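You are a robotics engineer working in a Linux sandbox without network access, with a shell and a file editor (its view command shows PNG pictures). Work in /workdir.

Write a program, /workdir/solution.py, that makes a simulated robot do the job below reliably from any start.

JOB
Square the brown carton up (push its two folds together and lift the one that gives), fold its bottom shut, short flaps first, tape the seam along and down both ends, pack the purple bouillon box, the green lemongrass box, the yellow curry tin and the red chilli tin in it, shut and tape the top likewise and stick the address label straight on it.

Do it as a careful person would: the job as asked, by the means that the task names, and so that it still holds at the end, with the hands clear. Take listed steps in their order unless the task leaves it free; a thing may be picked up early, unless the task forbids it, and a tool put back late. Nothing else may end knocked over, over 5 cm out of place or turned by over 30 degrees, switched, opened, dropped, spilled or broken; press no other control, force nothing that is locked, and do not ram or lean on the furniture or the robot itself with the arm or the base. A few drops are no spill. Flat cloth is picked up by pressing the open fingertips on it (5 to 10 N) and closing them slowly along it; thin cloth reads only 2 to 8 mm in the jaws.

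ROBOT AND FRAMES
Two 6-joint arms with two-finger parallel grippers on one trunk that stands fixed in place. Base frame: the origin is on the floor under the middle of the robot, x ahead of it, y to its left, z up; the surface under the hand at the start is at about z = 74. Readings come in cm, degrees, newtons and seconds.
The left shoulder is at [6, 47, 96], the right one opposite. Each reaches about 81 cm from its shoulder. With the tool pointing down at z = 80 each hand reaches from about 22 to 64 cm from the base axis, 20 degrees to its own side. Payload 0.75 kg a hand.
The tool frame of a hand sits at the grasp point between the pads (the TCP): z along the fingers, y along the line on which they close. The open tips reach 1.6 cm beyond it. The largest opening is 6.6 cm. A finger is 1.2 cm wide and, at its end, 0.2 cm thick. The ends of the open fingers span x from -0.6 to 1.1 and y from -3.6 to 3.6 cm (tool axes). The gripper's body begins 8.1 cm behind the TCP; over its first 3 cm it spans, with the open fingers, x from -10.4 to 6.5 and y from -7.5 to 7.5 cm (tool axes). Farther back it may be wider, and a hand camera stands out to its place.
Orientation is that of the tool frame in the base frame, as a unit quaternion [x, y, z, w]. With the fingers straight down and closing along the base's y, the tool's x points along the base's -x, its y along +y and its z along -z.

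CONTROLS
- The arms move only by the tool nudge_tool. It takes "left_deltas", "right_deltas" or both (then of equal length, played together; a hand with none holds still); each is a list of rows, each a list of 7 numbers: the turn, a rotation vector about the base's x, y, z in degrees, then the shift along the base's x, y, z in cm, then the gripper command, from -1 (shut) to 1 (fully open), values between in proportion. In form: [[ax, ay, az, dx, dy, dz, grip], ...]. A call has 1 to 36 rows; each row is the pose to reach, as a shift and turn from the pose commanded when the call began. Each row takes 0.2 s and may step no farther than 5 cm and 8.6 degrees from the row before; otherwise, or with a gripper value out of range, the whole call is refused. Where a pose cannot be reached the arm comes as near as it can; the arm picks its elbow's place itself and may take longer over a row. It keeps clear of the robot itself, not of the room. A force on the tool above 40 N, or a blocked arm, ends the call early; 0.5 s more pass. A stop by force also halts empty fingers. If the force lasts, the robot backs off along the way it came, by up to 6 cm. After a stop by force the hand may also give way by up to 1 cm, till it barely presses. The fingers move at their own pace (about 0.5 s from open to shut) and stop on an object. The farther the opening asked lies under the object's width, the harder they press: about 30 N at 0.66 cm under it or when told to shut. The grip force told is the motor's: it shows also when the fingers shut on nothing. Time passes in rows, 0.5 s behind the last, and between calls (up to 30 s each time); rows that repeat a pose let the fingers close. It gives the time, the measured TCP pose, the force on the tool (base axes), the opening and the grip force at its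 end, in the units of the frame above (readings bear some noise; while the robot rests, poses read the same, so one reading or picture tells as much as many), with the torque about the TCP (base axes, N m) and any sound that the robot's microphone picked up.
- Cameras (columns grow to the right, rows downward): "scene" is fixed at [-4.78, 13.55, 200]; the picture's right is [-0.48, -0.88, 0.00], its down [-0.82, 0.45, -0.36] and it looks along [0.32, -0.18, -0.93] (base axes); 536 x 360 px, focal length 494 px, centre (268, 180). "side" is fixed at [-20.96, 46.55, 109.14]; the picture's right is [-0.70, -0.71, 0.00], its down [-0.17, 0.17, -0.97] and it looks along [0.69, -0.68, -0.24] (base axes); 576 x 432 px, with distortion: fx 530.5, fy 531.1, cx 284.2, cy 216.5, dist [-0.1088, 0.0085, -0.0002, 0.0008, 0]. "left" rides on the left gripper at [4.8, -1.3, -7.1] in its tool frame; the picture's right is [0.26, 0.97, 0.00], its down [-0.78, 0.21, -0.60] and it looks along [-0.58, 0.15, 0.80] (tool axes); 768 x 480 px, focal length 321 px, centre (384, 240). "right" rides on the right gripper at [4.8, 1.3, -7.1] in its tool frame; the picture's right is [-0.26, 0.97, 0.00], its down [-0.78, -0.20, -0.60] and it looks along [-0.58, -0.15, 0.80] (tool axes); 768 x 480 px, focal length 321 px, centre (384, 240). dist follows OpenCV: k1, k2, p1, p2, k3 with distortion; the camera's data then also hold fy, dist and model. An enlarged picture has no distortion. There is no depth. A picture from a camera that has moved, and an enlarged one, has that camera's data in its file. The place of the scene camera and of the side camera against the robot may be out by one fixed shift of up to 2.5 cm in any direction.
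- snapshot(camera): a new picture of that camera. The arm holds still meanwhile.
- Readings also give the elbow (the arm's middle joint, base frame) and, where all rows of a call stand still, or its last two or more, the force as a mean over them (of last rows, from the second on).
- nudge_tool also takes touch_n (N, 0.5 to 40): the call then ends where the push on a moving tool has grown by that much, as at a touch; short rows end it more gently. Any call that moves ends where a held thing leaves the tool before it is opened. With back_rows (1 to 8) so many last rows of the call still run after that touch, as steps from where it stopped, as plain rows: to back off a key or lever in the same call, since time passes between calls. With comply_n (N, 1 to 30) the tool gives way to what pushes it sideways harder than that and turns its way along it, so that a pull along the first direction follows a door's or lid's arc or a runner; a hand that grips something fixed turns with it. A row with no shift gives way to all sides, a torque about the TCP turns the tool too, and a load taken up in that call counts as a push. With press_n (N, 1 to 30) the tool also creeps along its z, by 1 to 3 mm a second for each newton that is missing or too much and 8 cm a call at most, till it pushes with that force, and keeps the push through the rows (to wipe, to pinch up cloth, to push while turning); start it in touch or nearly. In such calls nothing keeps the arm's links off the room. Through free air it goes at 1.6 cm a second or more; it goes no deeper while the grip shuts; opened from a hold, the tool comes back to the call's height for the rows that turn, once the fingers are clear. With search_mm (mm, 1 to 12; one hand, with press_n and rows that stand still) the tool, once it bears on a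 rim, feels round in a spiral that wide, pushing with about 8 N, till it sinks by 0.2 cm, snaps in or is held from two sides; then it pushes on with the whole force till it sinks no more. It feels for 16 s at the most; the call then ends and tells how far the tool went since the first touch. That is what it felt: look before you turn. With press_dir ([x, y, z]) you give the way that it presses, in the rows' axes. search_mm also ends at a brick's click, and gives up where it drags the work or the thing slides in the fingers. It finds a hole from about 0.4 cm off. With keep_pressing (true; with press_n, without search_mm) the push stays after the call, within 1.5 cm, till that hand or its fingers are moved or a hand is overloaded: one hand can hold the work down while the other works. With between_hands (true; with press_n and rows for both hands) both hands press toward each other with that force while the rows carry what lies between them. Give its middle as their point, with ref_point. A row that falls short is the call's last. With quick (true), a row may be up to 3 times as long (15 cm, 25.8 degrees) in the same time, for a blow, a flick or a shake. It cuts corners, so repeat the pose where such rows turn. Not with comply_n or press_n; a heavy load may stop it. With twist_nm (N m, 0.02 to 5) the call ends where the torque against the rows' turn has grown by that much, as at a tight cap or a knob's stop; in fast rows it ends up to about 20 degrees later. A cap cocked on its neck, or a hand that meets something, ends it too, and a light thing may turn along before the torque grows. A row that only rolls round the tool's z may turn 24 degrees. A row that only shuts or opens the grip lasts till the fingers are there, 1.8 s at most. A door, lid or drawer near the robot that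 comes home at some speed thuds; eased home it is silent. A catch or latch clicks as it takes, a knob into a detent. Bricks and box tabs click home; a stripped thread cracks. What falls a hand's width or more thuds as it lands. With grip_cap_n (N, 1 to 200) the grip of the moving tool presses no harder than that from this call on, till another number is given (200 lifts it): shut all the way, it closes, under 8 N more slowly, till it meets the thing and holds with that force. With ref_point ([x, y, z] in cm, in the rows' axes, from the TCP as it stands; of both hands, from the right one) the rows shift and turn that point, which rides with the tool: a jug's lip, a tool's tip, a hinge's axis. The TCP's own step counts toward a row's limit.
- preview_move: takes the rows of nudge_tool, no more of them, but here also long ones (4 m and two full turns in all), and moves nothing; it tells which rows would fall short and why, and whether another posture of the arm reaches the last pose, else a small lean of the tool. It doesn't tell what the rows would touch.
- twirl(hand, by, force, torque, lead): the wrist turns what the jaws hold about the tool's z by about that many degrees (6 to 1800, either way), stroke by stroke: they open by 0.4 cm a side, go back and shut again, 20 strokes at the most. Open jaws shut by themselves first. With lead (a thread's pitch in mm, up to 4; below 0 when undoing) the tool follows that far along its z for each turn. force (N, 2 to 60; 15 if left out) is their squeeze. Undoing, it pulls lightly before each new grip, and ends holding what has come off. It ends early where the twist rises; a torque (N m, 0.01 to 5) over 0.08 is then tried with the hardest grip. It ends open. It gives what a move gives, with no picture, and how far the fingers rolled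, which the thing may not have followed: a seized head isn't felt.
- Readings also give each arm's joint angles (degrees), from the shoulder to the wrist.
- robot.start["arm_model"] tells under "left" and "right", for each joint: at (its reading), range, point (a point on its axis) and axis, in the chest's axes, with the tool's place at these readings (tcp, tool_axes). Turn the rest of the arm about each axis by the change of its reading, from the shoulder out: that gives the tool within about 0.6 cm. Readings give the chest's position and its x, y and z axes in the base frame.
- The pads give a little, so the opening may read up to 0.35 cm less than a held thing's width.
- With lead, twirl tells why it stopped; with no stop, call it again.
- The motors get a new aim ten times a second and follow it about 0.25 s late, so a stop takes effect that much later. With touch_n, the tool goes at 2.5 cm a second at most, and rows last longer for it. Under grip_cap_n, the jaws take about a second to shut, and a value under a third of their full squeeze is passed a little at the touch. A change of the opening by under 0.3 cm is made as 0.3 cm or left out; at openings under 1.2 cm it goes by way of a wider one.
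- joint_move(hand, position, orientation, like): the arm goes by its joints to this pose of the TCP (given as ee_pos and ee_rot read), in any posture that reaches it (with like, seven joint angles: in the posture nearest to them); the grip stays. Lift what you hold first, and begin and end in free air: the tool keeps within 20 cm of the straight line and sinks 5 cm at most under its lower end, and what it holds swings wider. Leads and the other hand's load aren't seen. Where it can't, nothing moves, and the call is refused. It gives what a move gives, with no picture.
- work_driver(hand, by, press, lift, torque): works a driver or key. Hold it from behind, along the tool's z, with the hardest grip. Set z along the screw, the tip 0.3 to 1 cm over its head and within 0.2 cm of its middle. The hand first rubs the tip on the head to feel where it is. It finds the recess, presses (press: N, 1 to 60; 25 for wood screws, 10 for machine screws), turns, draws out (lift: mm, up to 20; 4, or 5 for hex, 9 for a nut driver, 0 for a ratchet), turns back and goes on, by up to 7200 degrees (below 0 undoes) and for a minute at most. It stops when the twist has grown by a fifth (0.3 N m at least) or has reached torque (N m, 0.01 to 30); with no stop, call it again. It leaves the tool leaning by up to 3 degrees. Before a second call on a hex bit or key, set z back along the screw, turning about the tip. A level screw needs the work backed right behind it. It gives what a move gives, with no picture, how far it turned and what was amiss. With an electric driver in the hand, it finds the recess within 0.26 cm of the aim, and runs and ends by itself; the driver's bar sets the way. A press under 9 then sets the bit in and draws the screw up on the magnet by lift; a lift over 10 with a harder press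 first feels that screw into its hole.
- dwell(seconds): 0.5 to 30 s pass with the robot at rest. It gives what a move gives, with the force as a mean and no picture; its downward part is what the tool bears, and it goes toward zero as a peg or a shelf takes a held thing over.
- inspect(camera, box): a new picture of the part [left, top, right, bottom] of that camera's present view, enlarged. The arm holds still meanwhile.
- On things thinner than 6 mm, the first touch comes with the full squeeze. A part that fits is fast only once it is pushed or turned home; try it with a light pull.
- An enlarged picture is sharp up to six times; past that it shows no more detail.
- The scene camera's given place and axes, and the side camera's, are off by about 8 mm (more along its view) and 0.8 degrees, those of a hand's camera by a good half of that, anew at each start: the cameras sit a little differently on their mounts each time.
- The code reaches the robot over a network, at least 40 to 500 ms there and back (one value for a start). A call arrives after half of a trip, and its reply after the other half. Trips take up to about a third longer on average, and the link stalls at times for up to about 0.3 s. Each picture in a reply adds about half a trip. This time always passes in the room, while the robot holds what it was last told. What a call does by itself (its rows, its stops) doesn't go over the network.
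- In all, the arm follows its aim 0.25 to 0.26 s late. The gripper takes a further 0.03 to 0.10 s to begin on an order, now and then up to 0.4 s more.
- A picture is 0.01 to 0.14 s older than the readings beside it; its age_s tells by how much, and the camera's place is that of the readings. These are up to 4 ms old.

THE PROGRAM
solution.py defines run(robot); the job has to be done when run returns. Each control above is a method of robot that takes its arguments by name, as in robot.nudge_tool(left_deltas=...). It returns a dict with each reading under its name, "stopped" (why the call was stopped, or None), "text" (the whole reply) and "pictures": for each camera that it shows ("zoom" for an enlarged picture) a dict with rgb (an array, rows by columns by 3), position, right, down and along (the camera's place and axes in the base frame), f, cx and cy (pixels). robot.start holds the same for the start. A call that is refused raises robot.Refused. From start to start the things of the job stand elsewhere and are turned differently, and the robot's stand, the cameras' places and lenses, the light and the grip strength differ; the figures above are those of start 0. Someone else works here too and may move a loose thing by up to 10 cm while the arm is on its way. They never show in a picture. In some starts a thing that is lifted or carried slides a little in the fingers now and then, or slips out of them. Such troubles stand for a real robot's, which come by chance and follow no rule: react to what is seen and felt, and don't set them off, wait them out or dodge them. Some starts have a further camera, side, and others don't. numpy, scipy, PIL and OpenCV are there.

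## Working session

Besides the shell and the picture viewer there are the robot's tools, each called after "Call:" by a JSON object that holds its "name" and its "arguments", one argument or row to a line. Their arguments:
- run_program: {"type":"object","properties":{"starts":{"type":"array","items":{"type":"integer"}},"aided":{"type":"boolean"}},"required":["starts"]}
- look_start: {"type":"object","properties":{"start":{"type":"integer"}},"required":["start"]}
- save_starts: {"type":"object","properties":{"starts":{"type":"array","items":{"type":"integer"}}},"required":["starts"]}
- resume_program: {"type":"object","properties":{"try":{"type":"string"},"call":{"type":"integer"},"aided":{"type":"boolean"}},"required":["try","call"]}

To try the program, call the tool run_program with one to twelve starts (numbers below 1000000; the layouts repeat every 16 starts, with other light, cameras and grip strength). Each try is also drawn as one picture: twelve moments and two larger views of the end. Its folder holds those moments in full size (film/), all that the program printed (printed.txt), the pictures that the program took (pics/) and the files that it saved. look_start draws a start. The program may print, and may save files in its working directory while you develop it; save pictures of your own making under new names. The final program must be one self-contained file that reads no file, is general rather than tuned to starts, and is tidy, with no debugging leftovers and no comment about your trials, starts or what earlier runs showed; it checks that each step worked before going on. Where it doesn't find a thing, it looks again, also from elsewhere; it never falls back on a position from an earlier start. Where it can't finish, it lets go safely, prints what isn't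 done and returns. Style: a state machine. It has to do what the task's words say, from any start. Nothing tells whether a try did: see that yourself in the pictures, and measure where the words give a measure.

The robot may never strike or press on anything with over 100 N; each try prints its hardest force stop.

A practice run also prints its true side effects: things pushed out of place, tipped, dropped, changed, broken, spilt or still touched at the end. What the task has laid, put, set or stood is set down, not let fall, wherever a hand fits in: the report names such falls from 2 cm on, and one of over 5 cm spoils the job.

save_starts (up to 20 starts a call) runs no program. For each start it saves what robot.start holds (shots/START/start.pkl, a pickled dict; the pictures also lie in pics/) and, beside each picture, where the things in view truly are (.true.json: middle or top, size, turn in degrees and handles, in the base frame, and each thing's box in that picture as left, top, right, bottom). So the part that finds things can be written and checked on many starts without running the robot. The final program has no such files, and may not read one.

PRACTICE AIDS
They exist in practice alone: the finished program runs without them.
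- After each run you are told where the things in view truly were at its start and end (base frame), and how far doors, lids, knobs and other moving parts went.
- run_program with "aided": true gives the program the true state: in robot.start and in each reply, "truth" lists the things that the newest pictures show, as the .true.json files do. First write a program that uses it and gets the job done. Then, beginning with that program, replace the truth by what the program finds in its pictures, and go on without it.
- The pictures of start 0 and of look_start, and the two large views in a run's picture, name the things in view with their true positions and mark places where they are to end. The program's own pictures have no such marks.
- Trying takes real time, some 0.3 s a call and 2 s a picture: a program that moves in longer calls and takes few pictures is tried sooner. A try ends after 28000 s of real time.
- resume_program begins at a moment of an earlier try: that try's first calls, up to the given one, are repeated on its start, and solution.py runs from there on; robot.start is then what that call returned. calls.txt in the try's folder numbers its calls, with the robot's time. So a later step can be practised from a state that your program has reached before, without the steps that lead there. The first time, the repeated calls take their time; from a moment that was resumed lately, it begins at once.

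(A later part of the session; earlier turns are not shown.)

View /workdir/runs/173_start219/film.png

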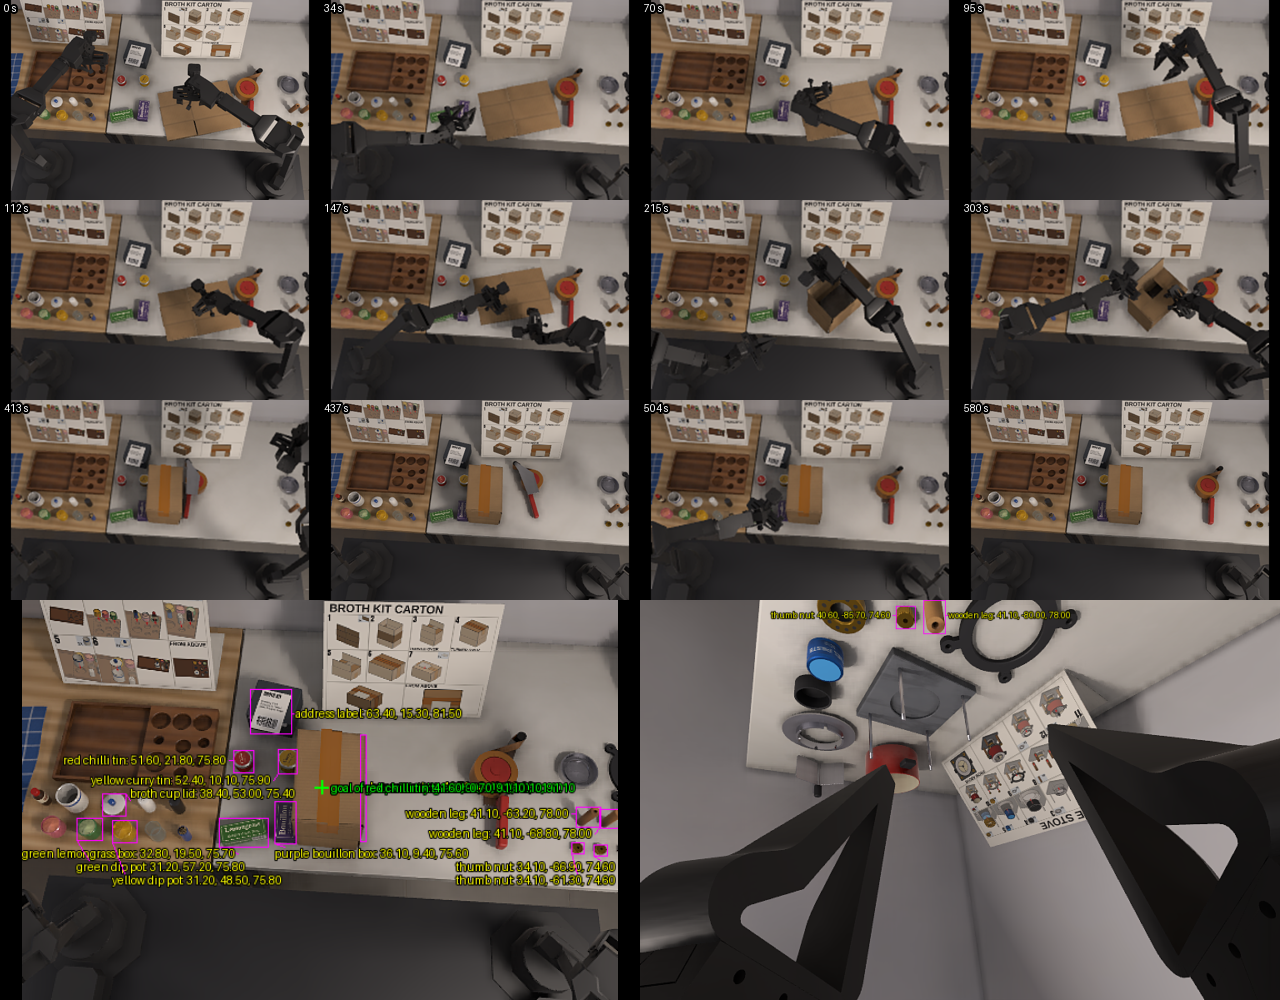

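View /workdir/runs/173_start224/film.png

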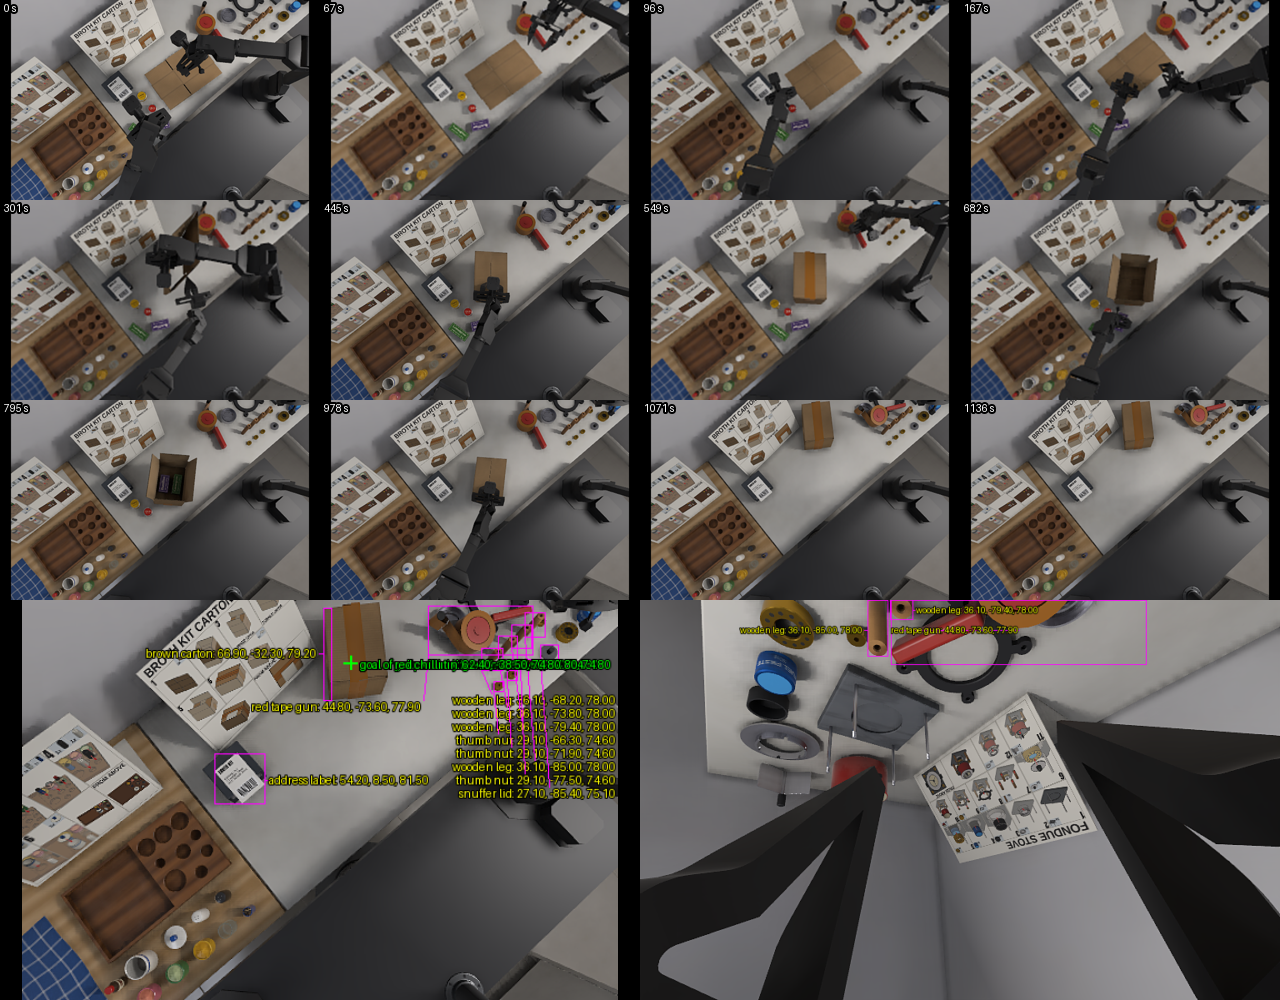

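```bash
cd /workdir && sed -n 1,64p src/p6_job.py && sed -n 311,348p src/p6_job.py && sed -n 474,824p src/p6_job.py
```

```text
# ------------------------------------------------------------------- the job

TASKS = ('square the carton', 'fold its bottom', 'tape its bottom', 'pack the goods', 'fold its top', 'tape its top', 'stick the label on')
PINCH_U, SCOOP_TILT, SCOOP_DEPTH, TUBE, BENT, FLAP_LOAD = 13.0, 50, 2.3, 25.2, 7, 6.8
GUN_ANGLE, RESCUES, PATIENCE = 41, 6, 22
CLASP = V(11.35 - 3.3 * sind(40), 3.3 * cosd(40) - 7.85, 0)


class Job(Bench):
    """Each state is a method that does one step, checks it and names the next state."""

    # Where to go on after trouble in a state, if not in the same one.
    AFTER_TROUBLE = dict(calibrate='survey', stand_up='make_room', square='make_room', long_flaps='short_flaps',
                         fetch_gun='find_gun', hang_gun='find_gun', tape='find_gun', return_gun='find_gun', check_tape='hold_shut')

    def __init__(self, robot):
        super().__init__(robot)
        self.done, self.depth, self.gun_home, self.gun_grip, self.sag = 0, None, None, None, None
        self.slid, self.taped, self.rescues = False, False, 0

    def run(self, state='survey'):
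        effort = {}
        while state:
            stage = state, self.done, len(self.packed)
            effort[stage] = effort.get(stage, 0) + 1
            if effort[stage] > PATIENCE:
                self.let_go()
                break
            try:
                state = getattr(self, state)()
            except (Trouble, self.hands.robot.Refused) as trouble:
                print(f'{state}: {trouble}')
                effort[stage] += 3
                self.let_go()
                state = self.AFTER_TROUBLE.get(state, state)
        left_over = TASKS[self.done:] + ('put the gun back',) * (self.gun_home is not None)
        print(f'Not done: {", ".join(left_over)}.' if left_over else 'The carton is packed, taped and labelled.')

    def let_go(self):
        """Put down what is held, open the hands and take them away; each part is tried whatever the others do."""
        def clear(arm):
            arm.held = np.zeros((0, 3))
            arm.goal = arm.pose
            arm.grip(min(OPEN, arm.width + 2.5), grip_cap_n=200)
            if self.hands.room(arm, arm.q) < 3 or arm.tip[2] < TABLE + 15:
                back = shifted(arm.goal, -4 * arm.goal[:3, 2])
                arm.move([back, shifted(back, Z * 6)], cm=1.5, loaded=True)

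        def attempt(step, *args):
            try:
                step(*args)
            except (Trouble, self.hands.robot.Refused) as trouble:
                print(f'while letting go: {trouble}')
        put_back, self.put_back = self.put_back, None
        for _ in range(2):
            if put_back and any(arm.jaws == 0 and arm.width > 1.4 for arm in self.hands.arms):
                attempt(put_back)
        for step, arm in product((clear, self.park), (self.right, self.left)):
            attempt(step, arm)

    # Looking round

    def slide_box(self, goal):
        """Slide the open carton by its front flap."""
        box, arm = self.box, self.right
        pinch = self.pinch_flap(arm, FRONT, 3, (-30, -15, 0, 15, 30), goal)
        start, K = box.pose, inv(box.pose) @ arm.goal
        arm.move([blend(start, on_table(*goal), t) @ K for t in np.linspace(0, 1, 7)[1:]], cm=2, loaded=True)
        box.state[:3] = goal
        arm.grip(3)
        arm.move(box.hinge(FRONT) @ pinch(box.flaps[FRONT], 12), loaded=True)
        self.see_box(arm)

    def carry_box(self, goal):
        """Slide the shut carton between both hands, which clasp two opposite edges."""
        box, arms, there = self.box, self.hands.arms, on_table(*goal)

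        def path(arm, lean, camera):
            inward = arm.sign * heading(-40)
            stations = [(0, 2, -5), (0, -3, -4)] + [(t, -3.5, 1.3) for t in (0, 0.3, 0.7, 1)] + [(1, -3, -4), (1, 4, -5)]
            return [blend(box.pose, there, t) @ tip_pose(aim(tilt(inward, lean), camera * Z), inward * press - arm.sign * CLASP + Z * (box.top + z))
                    for t, z, press in stations]
        self.hands.move({}, {arm: OPEN for arm in arms}, hold=0)
        how = {}
        for arm in arms:
            how[arm] = arm.choose([(lean, camera) for lean in (50, 35) for camera in (1, -1)], lambda how: path(arm, *how))
            arm.goto(path(arm, *how[arm]))
        self.see_box(*arms)
        self.hands.move({arm: path(arm, *how[arm])[1:] for arm in arms}, cm=1.2, deg=4, loaded=True)
        box.state[:3] = goal
        self.note(box)
        self.park(*arms)
        self.see_box()

    def centre_box(self):
        """Bring the carton, if it has strayed, to where both hands can work on it."""
        shut = self.box.flaps[FRONT] > 30
        if (gap(self.box.pose, on_table(*self.work)) > ((4.5, 12) if shut else (1.5, 5.5))).any():
            (self.carry_box if shut else self.slide_box)(self.work)

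    def gun_lift(self, home):
        """From the grip on the lying gun's handle: up, half round so that the camera is below, and tilted out."""
        arm, box = self.right, self.box
        grip, R = home[:3, 3], aim(-Z, home[:3, 0])
        aside = at(box.pose, (19, -3, box.top + 22))
        first, last = bearing(grip - arm.shoulder), bearing(aside - arm.shoulder)
        above = lambda t: arm.shoulder + heading(first + t * (last - first)) * 38 + Z * 21
        path = [pose(R, grip + (above(0) - grip) * (1 - cosd(a), 1 - cosd(a), sind(a))) for a in (20, 40, 60, 90)]
        path[0][:3, :3] = home[:3, :3]
        total = (box.state[2] - 90 - bearing(R[:, 0])) % 360 - 360 * (wrap(bearing(R[:, 0]) - first) < 0)
        path += [pose(turn(Z, total * k / 4) @ R, above(k / 8)) for k in range(1, 5)]
        return path + [pose(box.pose[:3, :3] @ aim(tilt(Y, 55), -Y), aside)]

    def fetch_gun(self):
        """Lift the gun by its handle, so that it hangs nose down. Next to the carton the hand leans away from it."""
        arm, gun, self.taped = self.right, self.gun, False
        self.locate([gun], [arm])
        grip = lambda twist, roll: gun.pose @ pose(turn(X, roll) @ aim(-Z, heading(twist)), HANDLE + Z * (GUN_LEVEL + 0.1))
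        path = lambda how: [shifted(grip(*how), Z * 9), grip(*how)] + self.gun_lift(grip(*how))

        def worth(how):
            room = distance(self.box.blocks(), np.vstack([at(T, arm.shapes[-1]) for T in path(how)[:2]])).min()
            return min(arm.plan(path(how))[0], 4) + 6 * min(room, 1.3) - norm(how) / 10
        how = max(product(range(-18, 17, 2), range(0, 19, 6)), key=worth)
        arm.grip(OPEN, hold=0)
        arm.goto(path(how))
        self.sight(gun, arm)
        arm.move(grip(*how), cm=1.5)
        arm.grip(0, grip_cap_n=200)
        if not 1.4 < arm.width < 3:
            raise Trouble('missed the gun\'s handle')
        if self.gun_home is None:
            self.gun_home = grip(*how)
        self.gun_grip, self.put_back = pose(aim(V(cosd(GUN_ANGLE), 0, -sind(GUN_ANGLE)), X), HANDLE - Z * 0.4), self.lay_gun
        arm.move(path(how)[2:], deg=8, loaded=True, carrying=True)
        del self.hands.obstacles[gun.name]
        return 'hang_gun'

    def hang_gun(self):
        """Measure how the gun hangs; in a lighter grip, swivel it to the angle at which the arm reaches both ends of the carton.
        Until it has swung down, the left hand's finger may hide it."""
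        arm, wrist = self.right, pose(p=-HAND * Z)
        show = self.with_gun(17, 2.5, 3)
        for swivels in range(3):
            arm.move(show, cm=2.5, deg=4, hold=3, loaded=True, carrying=True)
            seen = self.see_gun(range(-30, 57, 2))
            if swivels and not seen:
                raise Trouble('cannot see how the gun hangs')
            miss = np.degrees(np.arccos(self.gun_grip[0, 2])) - GUN_ANGLE
            if (seen and abs(miss) < 5) or swivels == 2:
                break
            arm.grip(0, grip_cap_n=6)
            arm.move(show @ wrist @ pose(turn(Y, -17 if miss <= -5 else 13)) @ inv(wrist), deg=3, hold=3, loaded=True, carrying=True)
            arm.grip(0, grip_cap_n=200)
            self.gun_grip = self.gun_grip @ pose(turn(Y, miss))
        self.sag = np.zeros(3)
        self.roll((17, 2.5, 3), cm=1.5)
        self.see_gun()
        return 'tape'

    def with_gun(self, x, z, lean, push=0.0):
        """Tool pose that sets the roller at x and z and has it push along the seam; arm, wrist and pads give under that."""
        T = gun_pose(x, z, lean) @ self.gun_grip
        moment = push * (T[2, 3] - z) + 1.6 * (x - T[0, 3])
        return self.box.pose @ pose(turn(Y, -0.06 * moment) @ T[:3, :3], T[:3, 3] + V(0.39 * push, 0.14 * abs(push), self.box.top))

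    def lean_in_reach(self, x, z):
        """The gun's lean beyond the left wall. The elbow must stay bent, as a straight arm reads its friction as a great force."""
        return next((lean for lean in range(58, 49, -1) if self.right.postures(self.with_gun(x, z, lean))[0][2] > 47), 49)

    def see_gun(self, swivels=(0, -3, 3)):
        """Fit the gun's pose in the hand, starting from the likeliest of some turns about the line between the pads; tells whether it is seen."""
        tool, G = self.right.pose, inv(self.gun_grip)
        views = [self.eyes.hand(self.left), self.eyes.scene(at(tool @ G, GUN_TAPE), 8)]
        model = lambda x: at(tool @ nudged(x, np.zeros(3)) @ G, GUN_TAPE)
        start = likeliest(views, 'tape', model, [V(0, 0, 0, 0, a, 0) for a in sorted(swivels, key=abs)])
        fit = Fit(views, 'tape', model, start, (0.4, 0.3, 0.4, 1.5, 3, 1.5), 16)
        seen = fit.share > 0.17 and fit.count > 20
        if seen:
            self.gun_grip = inv(nudged(fit.x, np.zeros(3)) @ G)
            self.right.held = at(inv(self.gun_grip), GUN_TAPE.reshape(-1, 3)[::3])
        return seen

    def roll(self, *waypoints, borne=False, cm=0.6, deg=3):
        """Move the roller through places given as for with_gun; unless the carton bears it, note how far it trails."""
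        arm, roller = self.right, at(inv(self.gun_grip), ROLLER)
        arm.move([shifted(self.with_gun(*w), self.sag) for w in waypoints], cm=cm, deg=deg, loaded=True, carrying=True)
        if not borne:
            self.sag = at(arm.goal, roller) - at(arm.pose, roller)

    def hear(self, sound, otherwise):
        if sound not in self.hands.heard:
            raise Trouble(otherwise)

    def dab(self, x, z, lean, push):
        """Tap the roller briskly on an end wall; tells whether it met the wall and whether tape came off the roll."""
        side = np.sign(x)
        self.roll((x + 2.2 * side, z, lean), cm=1.5, deg=5)
        self.roll((x, z, lean, -side * push), borne=True, cm=4.8, deg=8.4)
        met, heard = -side * self.right.lag @ self.box.pose[:3, 0] > 0.55, self.hands.heard
        self.roll((x + 2.2 * side, z, lean), borne=True, cm=2, deg=5)
        return met, 'rip' in heard + self.hands.heard

    def stick(self, x, levels, lean, pushes):
        """Dab at two levels; tells whether the tape took. Where it does not, dab again: lower if the roller went over the rim,
        else harder and for another swivel of the gun, which is measured at the right wall and tried out at the left one."""
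        misses, lower, taken = 0, 0.0, False
        for level, swivels in zip(levels, ((-1, 0, -3, -3, 10), (0, 0))):
            for k, swivel in enumerate(swivels):
                if x < 0:
                    self.gun_grip = self.gun_grip @ pose(turn(Y, swivel))
                elif k:
                    self.see_gun()
                z = level - lower + np.clip(-3.4 - level, -0.1 * k, 0.2 * k)
                met, took = self.dab(x, z, lean, pushes[min(misses, len(pushes) - 1)])
                taken |= took
                if took:
                    break
                if met or taken or x > 0:
                    misses += 1
                else:
                    lower += 0.6
            if not taken:
                break
        return taken

    def land(self, x):
        """Press the roller onto the seam; if it slides off the rim instead, lift it again. Tells whether the carton bears it."""
        self.roll((x, 1.8, 5))
        free = self.right.lag[2]
        self.roll((x, 0.3, 5), (x - 0.3, -1, 5), borne=True)
        borne = self.right.lag[2] < free - 0.8
        if not borne:
            self.roll((x + 0.5, 2.4, 5), borne=True)
        return borne

    def tape(self):
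        """Lay the tape up the right wall, along the seam and down the left wall, then tip the blade into it.
        Tape that is being laid is heard ripping off its roll. As far as the dabs pry the jaws apart, the gun droops in them."""
        left, end = self.left, 11 + BOARD + 1.2
        self.roll((end + 2.5, -3.5, -6), cm=1.5, deg=4)
        if not self.stick(end, (-4.5, -1.7), -6, (3.5, 4.5, 5.5, 6)):
            raise Trouble('the tape does not stick to the right wall')
        self.roll((end + 1, 2.5, 0), (10, 2.4, 5), cm=1.2)
        self.see_box(left, needed=False)
        self.see_gun()
        if not any(self.land(x) for x in (10, 9, 8)):
            raise Trouble('the roller does not come to rest on the seam')
        self.roll((1, -1, 5), borne=True)
        self.hear('rip', 'the tape did not stick to the seam')
        if self.right.lag @ self.box.pose[:3, 0] < -1.1:
            raise Trouble('the roller has pushed the carton along')
        top = self.box.pose @ pose(p=Z * self.box.top)
        brace = lambda camera, y, z: top @ tip_pose(aim(tilt(V(0.9, -1, 0), 45), camera * V(1, 0.9, 0)), V(-4, y, z), camera * OPEN / 2)
        way = lambda camera: [brace(camera, 11, 7), brace(camera, 8, 2.5), brace(camera, 5.3, 1.2), brace(camera, 5.8, -3.8)]
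        left.move([shifted(left.goal, Z * 8), shifted(left.goal, top[:3, :3] @ V(-4, 6, 11))], OPEN, cm=1.5, loaded=True)
        camera = left.choose((1, -1), way)
        left.goto(way(camera))
        left.move(way(camera)[1:], cm=1.2, loaded=True)
        self.see_box(left, needed=False)
        self.roll((-10.4, -1, 8), (-10.4, 1.8, 8), borne=True)
        lean = self.lean_in_reach(-end - 2.2, 1.8)
        self.roll((-end - 2.2, 1.8, lean), cm=2, deg=5)
        width = self.right.width
        stuck = self.stick(-end, (-1.6, -3.2), lean, (3.8, 4.4, 4.8))
        x, z = -end, -4.3 + np.clip(4 * (self.right.width - width), 0, 0.8)
        for lean in (45, 38, 34, 31, 29, 27, 23):
            self.roll((x, z, lean, 3.2), borne=True)
            if 'snap' in self.hands.heard:
                break
            x += np.clip(1.2 - self.right.lag @ self.box.pose[:3, 0], 0, 0.5)
        self.hear('snap', 'the blade did not cut the tape')
        self.roll((-14.5, -4.5, 35), (-15, 2.5, 42), cm=1.5, deg=6)
        self.taped = stuck
        left.move(way(camera)[2::-1], loaded=True)
        if not stuck:
            raise Trouble('the tape does not stick to the left wall')
        return 'return_gun'

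    @property
    def gun_bed(self):
        """The pose in which the gun lay when it was taken."""
        return on_table(*place_of(self.gun_home @ pose(np.diag([1, -1, -1]), HANDLE * (-1, 1, 0))))

    def lay_gun(self):
        """Set the gun's nose on the table where it lay, and lower the handle until the table takes it."""
        arm, home = self.right, self.gun_home
        if arm.width < 1.4:
            raise Trouble('the gun has slipped from the hand')
        x = at(inv(self.box.pose), at(arm.pose @ inv(self.gun_grip), ROLLER))[0]
        out = min(4, 46 - norm((home[:3, 3] - arm.shoulder)[:2]))
        lay = [shifted(home, home[:3, 0] * s + Z * (z - 3)) for s, z in
               ((out, 26), (out, 19.5), (out - 3.4, 16.3), (out - 6.5, 12), ((out - 6.5) / 2, 7.3), (0, 5))]
        over = [(-15, 2.5, 42)] * int(x < -12) + [(max(x, -11), 4, 25 * (x < 0)), (max(x, 0), 4, 0), (14, 4, 0)]
        arm.move([self.with_gun(*w) for w in over] + self.gun_lift(home)[-2:2:-1] + lay[:1], deg=8, loaded=True, carrying=True)
        arm.move(lay[1:], cm=1.5, loaded=True, carrying=True)
        arm.feel(-Z, 3.2)
        arm.held, arm.goal = np.zeros((0, 3)), arm.pose
        arm.grip(OPEN)
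        arm.shift(Z * 11, loaded=True)
        self.gun.place = place_of(self.gun_bed)
        self.note(self.gun)

    def return_gun(self):
        self.park(self.left)
        self.put_back = None
        self.lay_gun()
        return 'find_gun'

    def find_gun(self):
        """Check that the gun is back in its place; if it has fallen, see where and how it lies, and rescue it."""
        self.park(self.left, self.right)
        sought = (20, 78, -68, -2), range(-180, 180, 4)
        guns, leaning = [Gun(roll, *sought) for roll in (0, 180, -90)], LeaningGun(*sought)
        for view in self.views(guns[0].region, [self.right]) if self.gun_home is not None else ():
            likely = [gun for gun in guns if gun.roll != 180 or gun.match(view) > guns[0].match(view)]
            found = [gun for gun in likely if self.confirm(gun, view, gun.seek(view))]
            if not (found or self.confirm(leaning, view, leaning.seek(view))):
                continue
            gun = max(found, key=lambda gun: gun.share - gun.least, default=leaning)
            self.note(gun)
            if gun.roll == 0 and (gap(gun.pose, self.gun_bed) < (3.5, 15)).all():
                self.gun.place, self.gun_home, self.rescues = gun.place, None, 0
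            elif self.rescues < RESCUES:
                self.rescues += 1
                self.rescue_gun(gun)
                return 'find_gun'
            break
        return 'check_tape' if self.taped else 'hold_shut'

    def rescue_gun(self, gun):
        """Lift the gun by the end of its handle, so that it hangs, and lay it in its place: with its hub up if the arm can turn it so,
        else the other way up for a second go. If it stood on its edge, tip it over there."""
        arm, bed = self.right, self.gun_bed
        high = arm.shoulder + unit((bed[:3, 3] - arm.shoulder) * (1, 1, 0)) * 38 + Z * 21

        def approach(roll, x, twist, lean, camera):
            p = at(gun.rest, V(x, HANDLE[1], 0))
            grip = gun.pose @ pose(turn(X, roll) @ aim(tilt(X, lean), camera * heading(twist)), V(*p[:2], max(p[2], 2.5)))
            return [grip @ pose(p=-7 * Z), grip]

        def path(flip, hold, short, skew, round_about):
            (over, grip), x, camera = approach(*hold), hold[1], hold[-1]
            nose = lambda a, z: V(15.4 - short * a / 72, HANDLE[1], z)
            lay = [bed @ pose(turn(Z, skew)) @ pose(aim(tilt(X, b), camera * flip * X), nose(a, z) + turn(Y, a) @ V(x - 15.4, 0, GUN_LEVEL))
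                   for a, z, b in ((72, 5, 35), (72, 0, 35), (55, 0, 25), (38, 0, 10), (20, 0, 0), (0, 0.2, -10))]
            if gun.standing:
                lay[-1] = pose(turn(bed[:3, 0], 45 * flip) @ lay[-1][:3, :3], lay[-1][:3, 3] + Z * 1.5)
            R, p, yaw = grip[:3, :3], grip[:3, 3], wrap(bearing(lay[0][:3, 1]) - bearing(grip[:3, 1]))
            yaw -= 360 * np.sign(yaw) * round_about
            lift = [pose(R, p + (high - p) * (1 - cosd(a), 1 - cosd(a), sind(a))) for a in (20, 40, 60)]
            swing = [pose(turn(Z, yaw * t) @ aim(-Z, R[:, 0]), high) for t in np.linspace(0, 1, 7)]
            return [over, grip] + lift + swing + lay

        def free(way, *parts):
            """The hand may go farther to the side of the table than elsewhere, as far as the gun's own place was free."""
            blocks, hand = self.hands.blocks([gun.name]) + list(parts), np.vstack([at(T, arm.shapes[5]) for T in way])
            return (distance(blocks + FURNITURE[:2] + arm.base, hand).min() > 0.35
                    and self.hands.allows(arm, way, blocks, 5, min(-2.5, bed[1, 3] - 8 + SIDE)))
        self.see_box()
        holds = product((0, 20, -20, 40, -40), (-13.3, -11, -8.5), (0, 14, -14), (0, 20, -20, 40, -40, 55), (1, -1))
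        untried = lambda grip: not any((gap(grip, F) < (3, 25)).all() for _, F in self.failed)
        holds = [hold for hold in holds if untried(approach(*hold)[1]) and free(approach(*hold), *gun.blocks()[1:])]
        plans = product((-1, 1) if gun.roll == 180 else (1, -1), holds[:40], (0, 8), (0, 9, -9), (0, 1))
        hangs_well = lambda flip, hold, *_: flip > 0 or hold[1] < -12
        how = next((how for how in plans if hangs_well(*how) and free(path(*how))), None)
        if how is None:
            self.drag_gun(gun, high)
            return
        arm.grip(5, hold=0)
        arm.goto(path(*how))
        self.sight(gun, arm)
        way = path(*how)
        self.failed.append((arm, way[1]))
        arm.move(way[:2], cm=1.5)
        arm.grip(0, grip_cap_n=200)
        if not 1.4 < arm.width < 3.8:
            raise Trouble('missed the gun\'s handle')
        self.failed.clear()

        def lower():
            arm.move(way[-6:], cm=1.5, loaded=True, carrying=True)
            arm.grip(5)
        self.put_back = lower
        arm.move(way[2:-5], cm=2, loaded=True, carrying=True)
        self.put_back = None
        lower()
        arm.shift(Z * 11, loaded=True)
        self.gun.place = place_of(bed)
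        self.note(self.gun)

    def drag_gun(self, gun, toward):
        """Bring a handle that cannot be got at nearer to a point: the fingertips press on the roll of a lying gun and push that of a standing one."""
        arm, blocks = self.right, self.hands.blocks([gun.name])
        tape, tail = at(gun.pose @ gun.rest, GUN_TAPE), at(gun.pose, (-13, HANDLE[1], 0))
        room = lambda d: min(1.5, distance(blocks + FURNITURE[1:] + arm.base, np.vstack([gun.points, *tape]) + d).min())
        pull = max((heading(a) * cm for a in range(0, 360, 20) for cm in (7, 11)),
                   key=lambda d: 2 * (room(d / 2) + room(d)) - norm((tail + d - toward)[:2]))
        top = V(*tape[0].mean(0)[:2], tape[0][:, 2].max()) - gun.standing * (5 * unit(pull) + 2 * Z)
        poses = [tip_pose(aim(tilt((top - arm.shoulder) * (1, 1, 0), lean), heading(gun.place[2] + a)), top)
                 for lean in (10, 25, 40, -10) for a in (90, 270, 0, 180)]
        paths = [[shifted(T, d) for d in (Z * 7, Z * (0.4 if gun.standing else 1.5), pull)] for T in poses]
        path = next((path for path in paths if self.hands.allows(arm, path, blocks, 3, -3.5)), None)
        if path is None:
            raise Trouble('no way to get at the fallen gun')
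        arm.grip(3, hold=0)
        arm.goto(path)
        arm.move(path[1], cm=1.5)
        if not gun.standing:
            arm.feel(-Z, 4)
        arm.move([shifted(arm.goal, d - Z * 0.4) for d in (0, pull)], cm=1, loaded=True)
        arm.shift(Z * 9, loaded=True)
        gun.place[:2] += pull[:2]
        self.note(gun)

    def check_tape(self):
        box = self.box
        self.see_box()
        self.centre_box()
        seam = at(box.pose, [(x, y, box.top) for x in np.arange(-10.5, 11, 0.5) for y in (-0.7, 0.7)])
        aside = box.pose[:3, 1] * 4.7
        views, ends = [self.eyes.scene(box.points)], []
        self.hands.move({}, {arm: OPEN for arm in self.hands.arms}, hold=0)
        for arm in self.hands.arms:
            end = at(box.pose, [(-11.35 * arm.sign, y, box.top - z) for z in (0.8, 1.6, 2.4, 3.2) for y in (-0.7, 0.7)])
            sides = [box.pose[:3, :3] @ V(-x * arm.sign, y, 14) for x in (11, 16) for y in (-6, 0, 6)]
            views.append(self.peek(arm, end.mean(0), sides))
            ends.append(coverage(views[-1], end, aside))
            self.park(arm)
        if max(coverage(view, seam, aside) for view in views) < 0.93 or min(ends) < 0.85:
            raise Trouble('the tape does not cover the seam and both ends')
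        self.done = 6 if box.upright else 3
        return 'stick_label' if box.upright else 'turn_over'

    def hold_shut(self):
        """After trouble with the shutting or the taping: press the long flaps down again."""
        box, left = self.box, self.left
        box.known = {LEFT, RIGHT}
        self.see_box()
        self.centre_box()
        press = lambda x, z: box.pose @ tip_pose(aim(tilt(X, 45), -X), V(x, 0, box.top + z))
        left.grip(OPEN, hold=0)
        left.goto([press(-5, 8), press(-6.3, -3)])
        left.move([press(-5, 0.5), press(-6.3, -3)], cm=1, hold=3, loaded=True)
        self.check_shut()
        self.see_box(left)
        return 'fetch_gun'

    # Turning over and packing

    def turn_over(self):
```

```bash
cd /workdir && cat runs/173_start224/printed.txt | cut -c1-250; ls runs/173_start224; grep -n -i "force on\|stopped\|above 40" runs/173_start224/calls.txt | cut -c1-300 | head; wc -l runs/173_start224/calls.txt; ls runs/173_start224/pics | tail -30
```

```text
stand_up: the finger did not get under the flap
return_gun: stopped in row 5 (right hand): the force on the tool passed its limit at 40 N (the readings are from after the stop); the commanded pose is now the measured one
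check_tape: out of the left arm's reach
hold_shut: out of the left arm's reach
hold_shut: out of the left arm's reach
hold_shut: out of the left arm's reach
hold_shut: out of the left arm's reach
hold_shut: out of the left arm's reach
hold_shut: out of the left arm's reach
Not done: tape its top, stick the label on, put the gun back.
calls.txt
film
film.png
pics
printed.txt
solution.py
878 runs/173_start224/calls.txt
882_zoom.json
882_zoom.png
883_zoom.json
883_zoom.png
886_right.json
886_right.png
890_right.json
890_right.png
894_right.json
894_right.png
898_right.json
898_right.png
902_right.json
902_right.png
904_zoom.json
904_zoom.png
905_scene.json
905_scene.png
909_zoom.json
909_zoom.png
913_zoom.json
913_zoom.png
917_zoom.json
917_zoom.png
921_zoom.json
921_zoom.png
925_zoom.json
925_zoom.png
929_zoom.json
929_zoom.png
```

```bash
cd /workdir && sed -n 770,830p runs/173_start224/calls.txt | cut -c1-260; ls runs/173_start224/pics | grep png | tail -32 | tr '\n' ' '; echo; sed -n 255,288p runs/173_start219/calls.txt | cut -c1-260; cat runs/173_start219/printed.txt | cut -c1-200
```

```text
770 1002.9 s nudge_tool
771 1004.0 s nudge_tool
772 1004.1 s snapshot
773 1004.3 s inspect
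774 1005.4 s nudge_tool
775 1006.3 s nudge_tool
776 1007.7 s nudge_tool
777 1007.8 s snapshot
778 1007.9 s inspect
779 1009.0 s nudge_tool
780 1010.0 s nudge_tool
781 1011.4 s nudge_tool
782 1012.6 s nudge_tool
783 1013.5 s nudge_tool
784 1014.9 s nudge_tool
785 1017.7 s nudge_tool
786 1017.8 s inspect
787 1017.9 s snapshot
788 1018.2 s snapshot
789 1018.4 s inspect
790 1019.6 s nudge_tool
791 1021.6 s nudge_tool
792 1025.4 s nudge_tool
793 1028.6 s nudge_tool
794 1030.7 s joint_move
795 1033.9 s nudge_tool
796 1034.0 s inspect
797 1034.1 s snapshot
798 1040.3 s nudge_tool
799 1043.1 s nudge_tool
800 1044.2 s nudge_tool
801 1045.2 s nudge_tool
802 1046.4 s nudge_tool
803 1047.4 s nudge_tool
804 1048.4 s nudge_tool
805 1049.6 s nudge_tool
806 1050.6 s nudge_tool
807 1051.5 s nudge_tool
808 1052.7 s nudge_tool
809 1055.1 s nudge_tool
810 1056.9 s nudge_tool
811 1059.1 s nudge_tool
812 1060.9 s nudge_tool
813 1062.8 s joint_move
814 1064.0 s joint_move
815 1065.4 s nudge_tool
816 1066.4 s nudge_tool
817 1067.4 s nudge_tool
818 1069.0 s joint_move
819 1071.4 s joint_move
820 1071.5 s snapshot
821 1072.1 s inspect
822 1072.8 s inspect
823 1073.2 s inspect
824 1074.9 s snapshot
825 1075.5 s inspect
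826 1076.4 s inspect
827 1076.7 s inspect
828 1079.7 s nudge_tool
829 1081.3 s joint_move
830 1081.4 s snapshot
822_zoom.png 827_left.png 828_zoom.png 832_left.png 833_zoom.png 841_zoom.png 842_left.png 843_left.png 844_zoom.png 852_zoom.png 853_left.png 876_scene.png 877_zoom.png 878_zoom.png 879_zoom.png 880_scene.png 881_zoom.png 882_zoom.png 883_zoom.png 886_right.png 890_right.png 894_right.png 898_right.png 902_right.png 904_zoom.png 905_scene.png 909_zoom.png 913_zoom.png 917_zoom.png 921_zoom.png 925_zoom.png 929_zoom.png 
255 411.5 s nudge_tool
256 412.7 s nudge_tool
257 415.5 s joint_move
258 415.7 s snapshot
259 416.5 s inspect
260 417.0 s inspect
261 418.0 s inspect
262 418.4 s inspect
263 418.8 s snapshot
264 421.3 s nudge_tool
265 423.9 s joint_move
266 425.7 s nudge_tool
267 426.9 s nudge_tool
268 428.0 s nudge_tool
269 429.2 s nudge_tool
270 432.5 s nudge_tool
271 434.0 s nudge_tool
272 436.5 s joint_move
273 436.7 s snapshot
274 437.5 s inspect
275 438.2 s inspect
276 439.2 s inspect
277 439.6 s inspect
278 442.4 s nudge_tool
279 444.8 s joint_move
280 445.0 s snapshot
281 447.3 s nudge_tool
282 448.9 s nudge_tool
283 456.9 s nudge_tool
284 463.5 s nudge_tool
285 470.6 s nudge_tool
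286 472.8 s nudge_tool
287 474.6 s nudge_tool
288 477.8 s joint_move
return_gun: stopped in row 36 (right hand): the held thing left the tool; the commanded pose is now the measured one
check_tape: out of the right arm's reach
hold_shut: out of the right arm's reach
hold_shut: out of the right arm's reach
hold_shut: out of the right arm's reach
hold_shut: out of the right arm's reach
hold_shut: out of the right arm's reach
hold_shut: out of the right arm's reach
Not done: tape its bottom, pack the goods, fold its top, tape its top, stick the label on.
```

```bash
cd /workdir && cat src/p2_arms.py | sed -n 1,346p
```

```text
# ---------------------------------------------------------------------- arms

LIMITS = np.array([[-175, 175], [-104, 70], [24, 178], [-175, 175], [-105, 126], [-175, 175]], float)
UPPER_ARM, FOREARM, HAND = np.hypot(6, 30), 30.0, 20.0
ELBOW_KINK = np.degrees(np.arctan2(6, 30))
TOOL_AXES = np.column_stack([-Z, Y, X])
PARKED, SIDE, FAR = V(-40, -25, 120, 0, 50, 0), 56, 58
FURNITURE = [block(np.eye(4), (-50, 150), (-150, 150), (0, TABLE)),
             block(np.eye(4), (-30, 19), (-150, 150), (0, 85)),
             block(np.eye(4), (19, 150), (-150, -SIDE), (0, 83)),
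             block(np.eye(4), (19, 48), (36, 150), (0, 83)),
             block(np.eye(4), (48, 150), (40, 150), (0, 83))]


def hand_points(sign, width):
    """Points on the fingers, their rail, the wrist, the camera and its counterpart (tool frame)."""
    fingers = [(sx * (0.55 + 0.33 * d if d < 7 else 2.0), sy * (width / 2 + y), TIP - d)
               for d in (0, 1.5, 3, 4.5, 6.4, 8.5) for sx in (1, -1) for sy in (1, -1)
               for y in (0.07 * max(0, d - 1.5), min(2.6, 0.2 + 0.37 * d))]
    return np.vstack([fingers, grid((-3, 2.7), (-7.5, 7.5), (-11, -8.1), (3, 8, 2)), grid((-3.5, 2), (-2.5, 2.5), (-22, -11), (2, 2, 5)),
                      grid((4.3, 6.5), (-1.3 * sign - 1.2, -1.3 * sign + 1.2), (-9.5, -7)),
                      grid((-11.5, -5), (-2.3, 2.3), (-14, -9), (4, 3, 2))])


class Arm:
    """One arm. All of its poses and joint angles are true ones: the readings plus the calibrated offsets."""

    def __init__(self, hands, side):
        self.hands, self.side, self.sign = hands, side, 1 if side == 'left' else -1
        self.shoulder = V(6, 47 * self.sign, 96)
        self.base = [block(pose(p=self.shoulder), (-11, 11), (-11, 11), (-30, 14), 11)]
        self.offset = np.zeros(6)
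        self.shapes = [hand_points(self.sign, w) for w in range(8)]
        self.held = np.zeros((0, 3))
        self.jaws = OPEN
        # Per big joint: the way it last ran, its sag and dead band, and the doubt about those two.
        self.way = np.zeros(3)
        self.slack = np.array([[0, 0.12], [-0.5, 0.65], [-0.2, 0.38]])
        self.doubt = np.array([np.diag(d) for d in ((0.05, 0.005), (0.2, 0.05), (0.2, 0.03))])

    def read(self, reply):
        self.reading = np.delete(V(*reply[self.side + '_joint angles']), 2)
        self.read_pose = pose(Rotation.from_quat(reply[self.side + '_ee_rot']).as_matrix(), reply[self.side + '_ee_pos'])
        self.force = V(*reply[self.side + '_wrist_force'])
        self.moment = V(*reply[self.side + '_moment']) * 100
        self.width = reply[self.side + '_grip_width']

    def resume(self):
        """Take the present pose as the commanded one, as the robot does after a stop."""
        self.command, self.goal, self.way = self.read_pose, self.pose, np.zeros(3)

    @property
    def q(self):
        return self.reading + self.offset

    @property
    def pose(self):
        return self.correction(self.reading, self.offset) @ self.read_pose

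    @property
    def tip(self):
        return at(self.pose, (0, 0, TIP))

    @property
    def lag(self):
        return self.goal[:3, 3] - self.pose[:3, 3]

    def correction(self, reading, offset):
        return self.forward(reading + offset) @ inv(self.forward(reading))

    def chain(self, q):
        """Tool pose, elbow and wrist."""
        R = turn(Z, -self.sign * q[0]) @ turn(Y, q[1])
        elbow = self.shoulder + R @ V(6, 0, 30)
        R = R @ turn(Y, q[2] - 90)
        wrist = elbow + R[:, 0] * FOREARM
        R = R @ turn(X, -self.sign * q[3]) @ turn(Y, q[4]) @ turn(X, -self.sign * q[5])
        return pose(R @ TOOL_AXES, wrist + R[:, 0] * HAND), elbow, wrist

    def forward(self, q):
        return self.chain(q)[0]

    def postures(self, T):
        """Both wrist postures for a pose; out of reach the elbow lies beyond its limit."""
        w = T[:3, 3] - HAND * T[:3, 2] - self.shoulder
        d = np.clip(norm(w), 5, UPPER_ARM + FOREARM - 0.02)
        corner = lambda a, b, c: np.degrees(np.arccos((a * a + b * b - c * c) / (2 * a * b)))
        q1 = bearing((w[2], np.hypot(w[0], w[1]))) - corner(UPPER_ARM, d, FOREARM) - ELBOW_KINK
        q2 = 180 - corner(UPPER_ARM, FOREARM, d) + ELBOW_KINK
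        R = (turn(Z, bearing(w)) @ turn(Y, q1 + q2 - 90)).T @ T[:3, :3] @ TOOL_AXES.T
        bend = np.degrees(np.arccos(np.clip(R[0, 0], -1, 1)))
        return [V(-self.sign * bearing(w), q1, q2, -self.sign * bearing((-f * R[2, 0], f * R[1, 0])), f * bend,
                  -self.sign * bearing((f * R[0, 2], f * R[0, 1]))) for f in (1, -1)]

    def margin(self, q):
        """Degrees to the nearest joint limit or to the straight wrist."""
        q = q - self.offset
        return min((q - LIMITS[:, 0]).min(), (LIMITS[:, 1] - q).min(), abs(q[4]) - 6)

    def track(self, poses, q):
        """The joint angles that carry on from q through the poses."""
        out = []
        for T in poses:
            q = q + min((wrap(p - q) for p in self.postures(T)), key=lambda d: np.abs(d).sum())
            out.append(q)
        return out

    def plan(self, path):
        """The margin and the first joint angles of the best posture for a path."""
        poses = dense(path)
        ways = [(min(map(self.margin, self.track(poses, q))), q) for q in self.postures(path[0])]
        return max(ways, key=lambda w: min(w[0], 10) - np.abs(w[1] - self.q).sum() / 200)

    def choose(self, options, path_of):
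        """Of several options the one whose path is followed best."""
        def worth(option):
            path = path_of(option)
            margin, q = self.plan(path)
            room = distance(FURNITURE[1:], np.vstack([at(T, self.shapes[-1]) for T in path])).min()
            return min(margin, 12) + 4 * min(room - 1, 0) - np.abs(q - self.q).sum() / 100
        return max(options, key=worth)

    def look_pose(self, eye, target, up):
        """The tool pose that sets the camera at eye, looking at target."""
        R = aim(target - eye, up) @ aim(V(-0.58, 0.15 * self.sign, 0.8), X).T
        return pose(R, eye - R @ V(4.8, -1.3 * self.sign, -7.1))

    def body(self, q, width=None):
        """Points on the arm and on what it holds, and their radii."""
        T, elbow, wrist = self.chain(q)
        t = np.linspace(0, 1, 8)[:, None]
        links = np.vstack([wrist + t * (elbow - wrist), wrist + t[:3] * (T[:3, 3] - wrist), elbow + t[:5] * (self.shoulder - elbow)])
        hand = np.vstack([self.shapes[int(np.clip(round(self.width if width is None else width), 0, 7))], self.held])
        return np.vstack([at(T, hand), links]), np.r_[np.zeros(len(hand)), np.full(len(links), 3.5)]

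    def lead(self, path):
        """Commands that carry the joints through their dead band onto the wanted poses."""
        track, out = self.track([self.goal] + path, self.q), []
        for before, q in zip(track, track[1:]):
            self.way = np.clip(self.way + (q - before)[:3] / 0.08, -1, 1)
            T = self.forward(q - self.offset + np.r_[self.slack[:, 0] + self.slack[:, 1] * self.way, 0, 0, 0])
            last = out[-1] if out else self.command
            out.append(blend(last, T, 1 / max(1, *gap(last, T) / (4.9, 8.4))))
        return out

    def learn(self, before):
        """Update sag and dead band from where a free move came to rest."""
        now = self.postures(self.read_pose)[0]
        miss = self.postures(self.command)[0] - now
        for j in range(3):
            h = V(1, self.way[j])
            error = miss[j] - h @ self.slack[j]
            if abs(h[1]) == 1 and (self.reading[j] - before[j]) * h[1] > 0.3 and abs(error) < 1.2:
                P = self.doubt[j] + np.diag([0.02, 0.0005])
                gain = P @ h / (h @ P @ h + 0.04)
                self.slack[j] += gain * error
                self.doubt[j] = P - np.outer(gain, h @ P)

    def play(self, path, jaws, **how):
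        self.hands.play({self: path}, {self: jaws}, **how)

    def move(self, path, jaws=None, **how):
        self.hands.move({self: path}, {} if jaws is None else {self: jaws}, **how)

    def shift(self, d, **how):
        self.move(shifted(self.goal, d), **how)

    def grip(self, jaws, hold=1, **how):
        self.move(self.goal, jaws, hold=hold, loaded=True, **how)

    def settle(self, T, times=2):
        """Correct the goal until the hand truly stands at T."""
        for _ in range(times):
            error = T[:3, 3] - self.pose[:3, 3]
            if norm(error) > 0.12:
                self.shift(0.8 * error, loaded=True)

    def feel(self, d, most, step=0.35):
        """Step along d until the hand stays behind; gives its pose at the touch."""
        behind = np.clip(self.lag @ d, -0.2, 0.2)
        for _ in range(int(most / step) + 1):
            last = self.pose[:3, 3]
            self.shift(d * step, loaded=True)
            if (self.pose[:3, 3] - last) @ d < step / 2 and (self.lag @ d - behind > 0.45 or -self.force @ d > 11):
                return self.pose
        raise Trouble('felt nothing where a surface should be')

    def swing(self, q, splits=2):
        """Go to a posture by the joints, in shorter legs if the robot refuses; tells whether it got there.
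        A nearly straight arm reads a brisk start as a great force, so it is first bent slowly."""
        if self.q[2] < min(48, q[2] - 1) and self.q[4] * q[4] > 0:
            share = min(1, (54 - self.q[2]) / (q[2] - self.q[2]))
            self.move([self.forward(self.q + (q - self.q) * share * k / 5) for k in range(1, 6)], cm=2.5, loaded=True)
        T, like = self.forward(q - self.offset), np.insert(q - self.offset, 2, 0)
        try:
            reply = self.hands.call('joint_move', hand=self.side, position=T[:3, 3].tolist(), like=like.tolist(),
                                    orientation=Rotation.from_matrix(T[:3, :3]).as_quat().tolist())
        except self.hands.robot.Refused:
            return splits > 0 and all(self.swing(x, splits - 1) for x in ((self.q + q) / 2, q))
        self.resume()
        self.doubt[:, 0, 0] += (0.02, 0.4, 0.2)
        if reply['stopped']:
            raise Trouble(reply['stopped'])
        self.command = T
        return True

    def travel(self, q):
        if not any(all(self.swing(x) for x in self.hands.route(self, q, detour=k > 0)) for k in range(5)):
            raise Trouble(f'the {self.side} arm found no way')

    def goto(self, path):
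        """Go to the first pose of a path, clear of everything, in a posture that can follow the rest."""
        margin, q = self.plan(path)
        if margin < 0:
            raise Trouble(f'out of the {self.side} arm\'s reach')
        self.travel(q)


class Hands:
    """Both arms, and the obstacles that they keep clear of."""

    def __init__(self, robot):
        self.robot, self.obstacles, self.rng = robot, {}, np.random.default_rng(1)
        self.arms = self.left, self.right = Arm(self, 'left'), Arm(self, 'right')
        for arm in self.arms:
            arm.read(robot.start)
            arm.resume()

    def call(self, name, **args):
        reply = getattr(self.robot, name)(**args)
        for arm in self.arms:
            if arm.side + '_ee_pos' in reply:
                arm.read(reply)
        return reply

    def play(self, paths, jaws=None, loaded=False, carrying=False, **options):
        """One row per pose. loaded: the hands bear on something. carrying: losing a held thing is trouble."""
        n = max(map(len, paths.values()))
        padded = lambda rows: (list(rows) + [rows[-1]] * n)[:n]
        paths = {arm: padded(path) for arm, path in paths.items()}
        jaws = {arm: padded(np.atleast_1d((jaws or {}).get(arm, arm.jaws))) for arm in paths}
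        first, restarts, heard = 0, 0, ''
        while first < n:
            last, rows, before = min(n, first + 36), {}, {arm: arm.reading for arm in paths}
            for arm, path in paths.items():
                C, led = arm.command, arm.lead(path[first:last])
                rows[arm.side + '_deltas'] = [
                    np.r_[rotvec(T[:3, :3] @ C[:3, :3].T), T[:3, 3] - C[:3, 3], np.clip(2 * w / OPEN - 1, -1, 1)].tolist()
                    for T, w in zip(led, jaws[arm][first:last])]
                arm.command, arm.goal, arm.jaws = led[-1], path[last - 1], jaws[arm][last - 1]
            reply = self.call('nudge_tool', **rows, **options)
            stopped, heard = reply['stopped'], heard + str(reply.get('heard'))
            for arm in paths:
                if stopped or 'short' in reply['text']:
                    arm.resume()
                elif not loaded:
                    arm.learn(before[arm])
            if stopped:
                if carrying or 'held thing' not in stopped:
                    raise Trouble(stopped)
                restarts += 1
                if restarts > 2:
                    break
                last = min(range(first, last), key=lambda i: sum(gap(paths[arm][i], arm.pose) @ (1, 0.25) for arm in paths))
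            first = last
        self.heard = heard

    def move(self, goals, jaws=None, cm=3.0, deg=6.5, hold=1, **how):
        """Straight through each hand's waypoints, all hands in step."""
        goals = {arm: [arm.goal] + (g if isinstance(g, list) else [g]) for arm, g in goals.items()}
        for arm in jaws or {}:
            goals.setdefault(arm, [arm.goal, arm.goal])
        paths = {arm: [] for arm in goals}
        for i in range(max(map(len, goals.values())) - 1):
            legs = {arm: (g[min(i, len(g) - 1)], g[min(i + 1, len(g) - 1)]) for arm, g in goals.items()}
            n = max(steps_between(A, B, cm, deg) for A, B in legs.values())
            for arm, (A, B) in legs.items():
                paths[arm] += [blend(A, B, (k + 1) / n) for k in range(n)]
        self.play({arm: path + path[-1:] * hold for arm, path in paths.items()}, jaws, **how)

    def blocks(self, skip=()):
        return [b for name, blocks in self.obstacles.items() if name not in skip for b in blocks]

    def room(self, arm, q, blocks=None, width=None):
        """Clearance of a posture from the furniture, the arm's own base and the blocks (by default all things)."""
        points, radii = arm.body(q, width)
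        things = FURNITURE + (self.blocks() if blocks is None else blocks)
        return min((distance(things, points) - radii).min(), distance(arm.base, points[radii == 0]).min())

    def allows(self, arm, path, blocks=None, width=None, room=0.35):
        """Whether an arm can follow a path and has room at its waypoints."""
        if max(norm(T[:3, 3] - HAND * T[:3, 2] - arm.shoulder) for T in path) > UPPER_ARM + FOREARM - 1:
            return False
        margin, q = arm.plan(path)
        return margin > 4 and all(self.room(arm, x, blocks, width) > room for x in arm.track(path, q))

    def route(self, arm, b, detour, want=3.0):
        """Joint waypoints to the posture b that keep clear of everything, the other arm and the back of the table included."""
        other = self.left if arm is self.right else self.right
        peer, peer_radii = (x[::2] for x in other.body(other.q))
        a, rng = arm.q, self.rng

        def room(q):
            points, radii = arm.body(q)
            apart = np.linalg.norm(points[::2, None] - peer, axis=2) - radii[::2, None] - peer_radii
            return min(self.room(arm, q), apart.min() - 2)

        def clear(p, q, room_p, room_q, want=want):
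            A, B = arm.forward(p)[:3, 3], arm.forward(q)[:3, 3]
            n = int(np.abs((q - p) * (1, 1, 1, 0.4, 0.5, 0.3)).max() / 3) + 2
            for t in sorted(np.arange(1, n) / n, key=lambda t: abs(t - 0.5)):
                x = p + (q - p) * t
                P = arm.forward(x)[:3, 3]
                if P[2] < min(A[2], B[2]) - 4 or norm(P - A - (B - A) * t) > 16:
                    return False
                if room(x) < min(want, room_p - 0.3 + 8 * t, room_q - 0.3 + 8 * (1 - t)):
                    return False
            return True

        ends = room(a), room(b)
        if not detour and clear(a, b, *ends):
            return [b]
        trees = [[a]], [[b]]
        for tree, q, end in zip(trees, (a, b), ends):
            T = arm.forward(q)
            for lean in [unit(arm.shoulder - T[:3, 3]) / 4] + [heading(angle) / 2 for angle in range(0, 360, 45)]:
                for z in (8, 16) if end < want + 2 and len(tree) == 1 else ():
                    x = arm.track([shifted(T, (Z + lean) * z)], q)[0]
                    if arm.margin(x) > 4 and x[2] > 45 and room(x) > want and clear(q, x, end, 9, min(want, end - 0.2)):
                        tree.append([q, x])
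        for k in range(1200):
            x = a + (b - a) * rng.uniform() + rng.normal(0, (14, 12, 14, 20, 20, 20)) * (0.5 + k % 400 / 150) - (8, 12, 0, 0, 0, 0)
            if arm.margin(x) < 4 or x[2] < 55 or x[0] > 85 or arm.forward(x)[0, 3] > FAR or room(x) < want + 0.5:
                continue
            links = []
            for tree, end in zip(trees, ends):
                near = sorted(tree[1:], key=lambda way: np.abs(way[-1] - x).sum())[:3]
                links.append(next((way for way in tree[:1] + near if clear(way[-1], x, end if len(way) == 1 else 9, 9)), None))
            if all(links):
                return links[0][1:] + [x] + links[1][::-1]
            for tree, way in zip(trees, links):
                if way:
                    tree.append(way + [x])
        raise Trouble(f'no free way for the {arm.side} arm')
```

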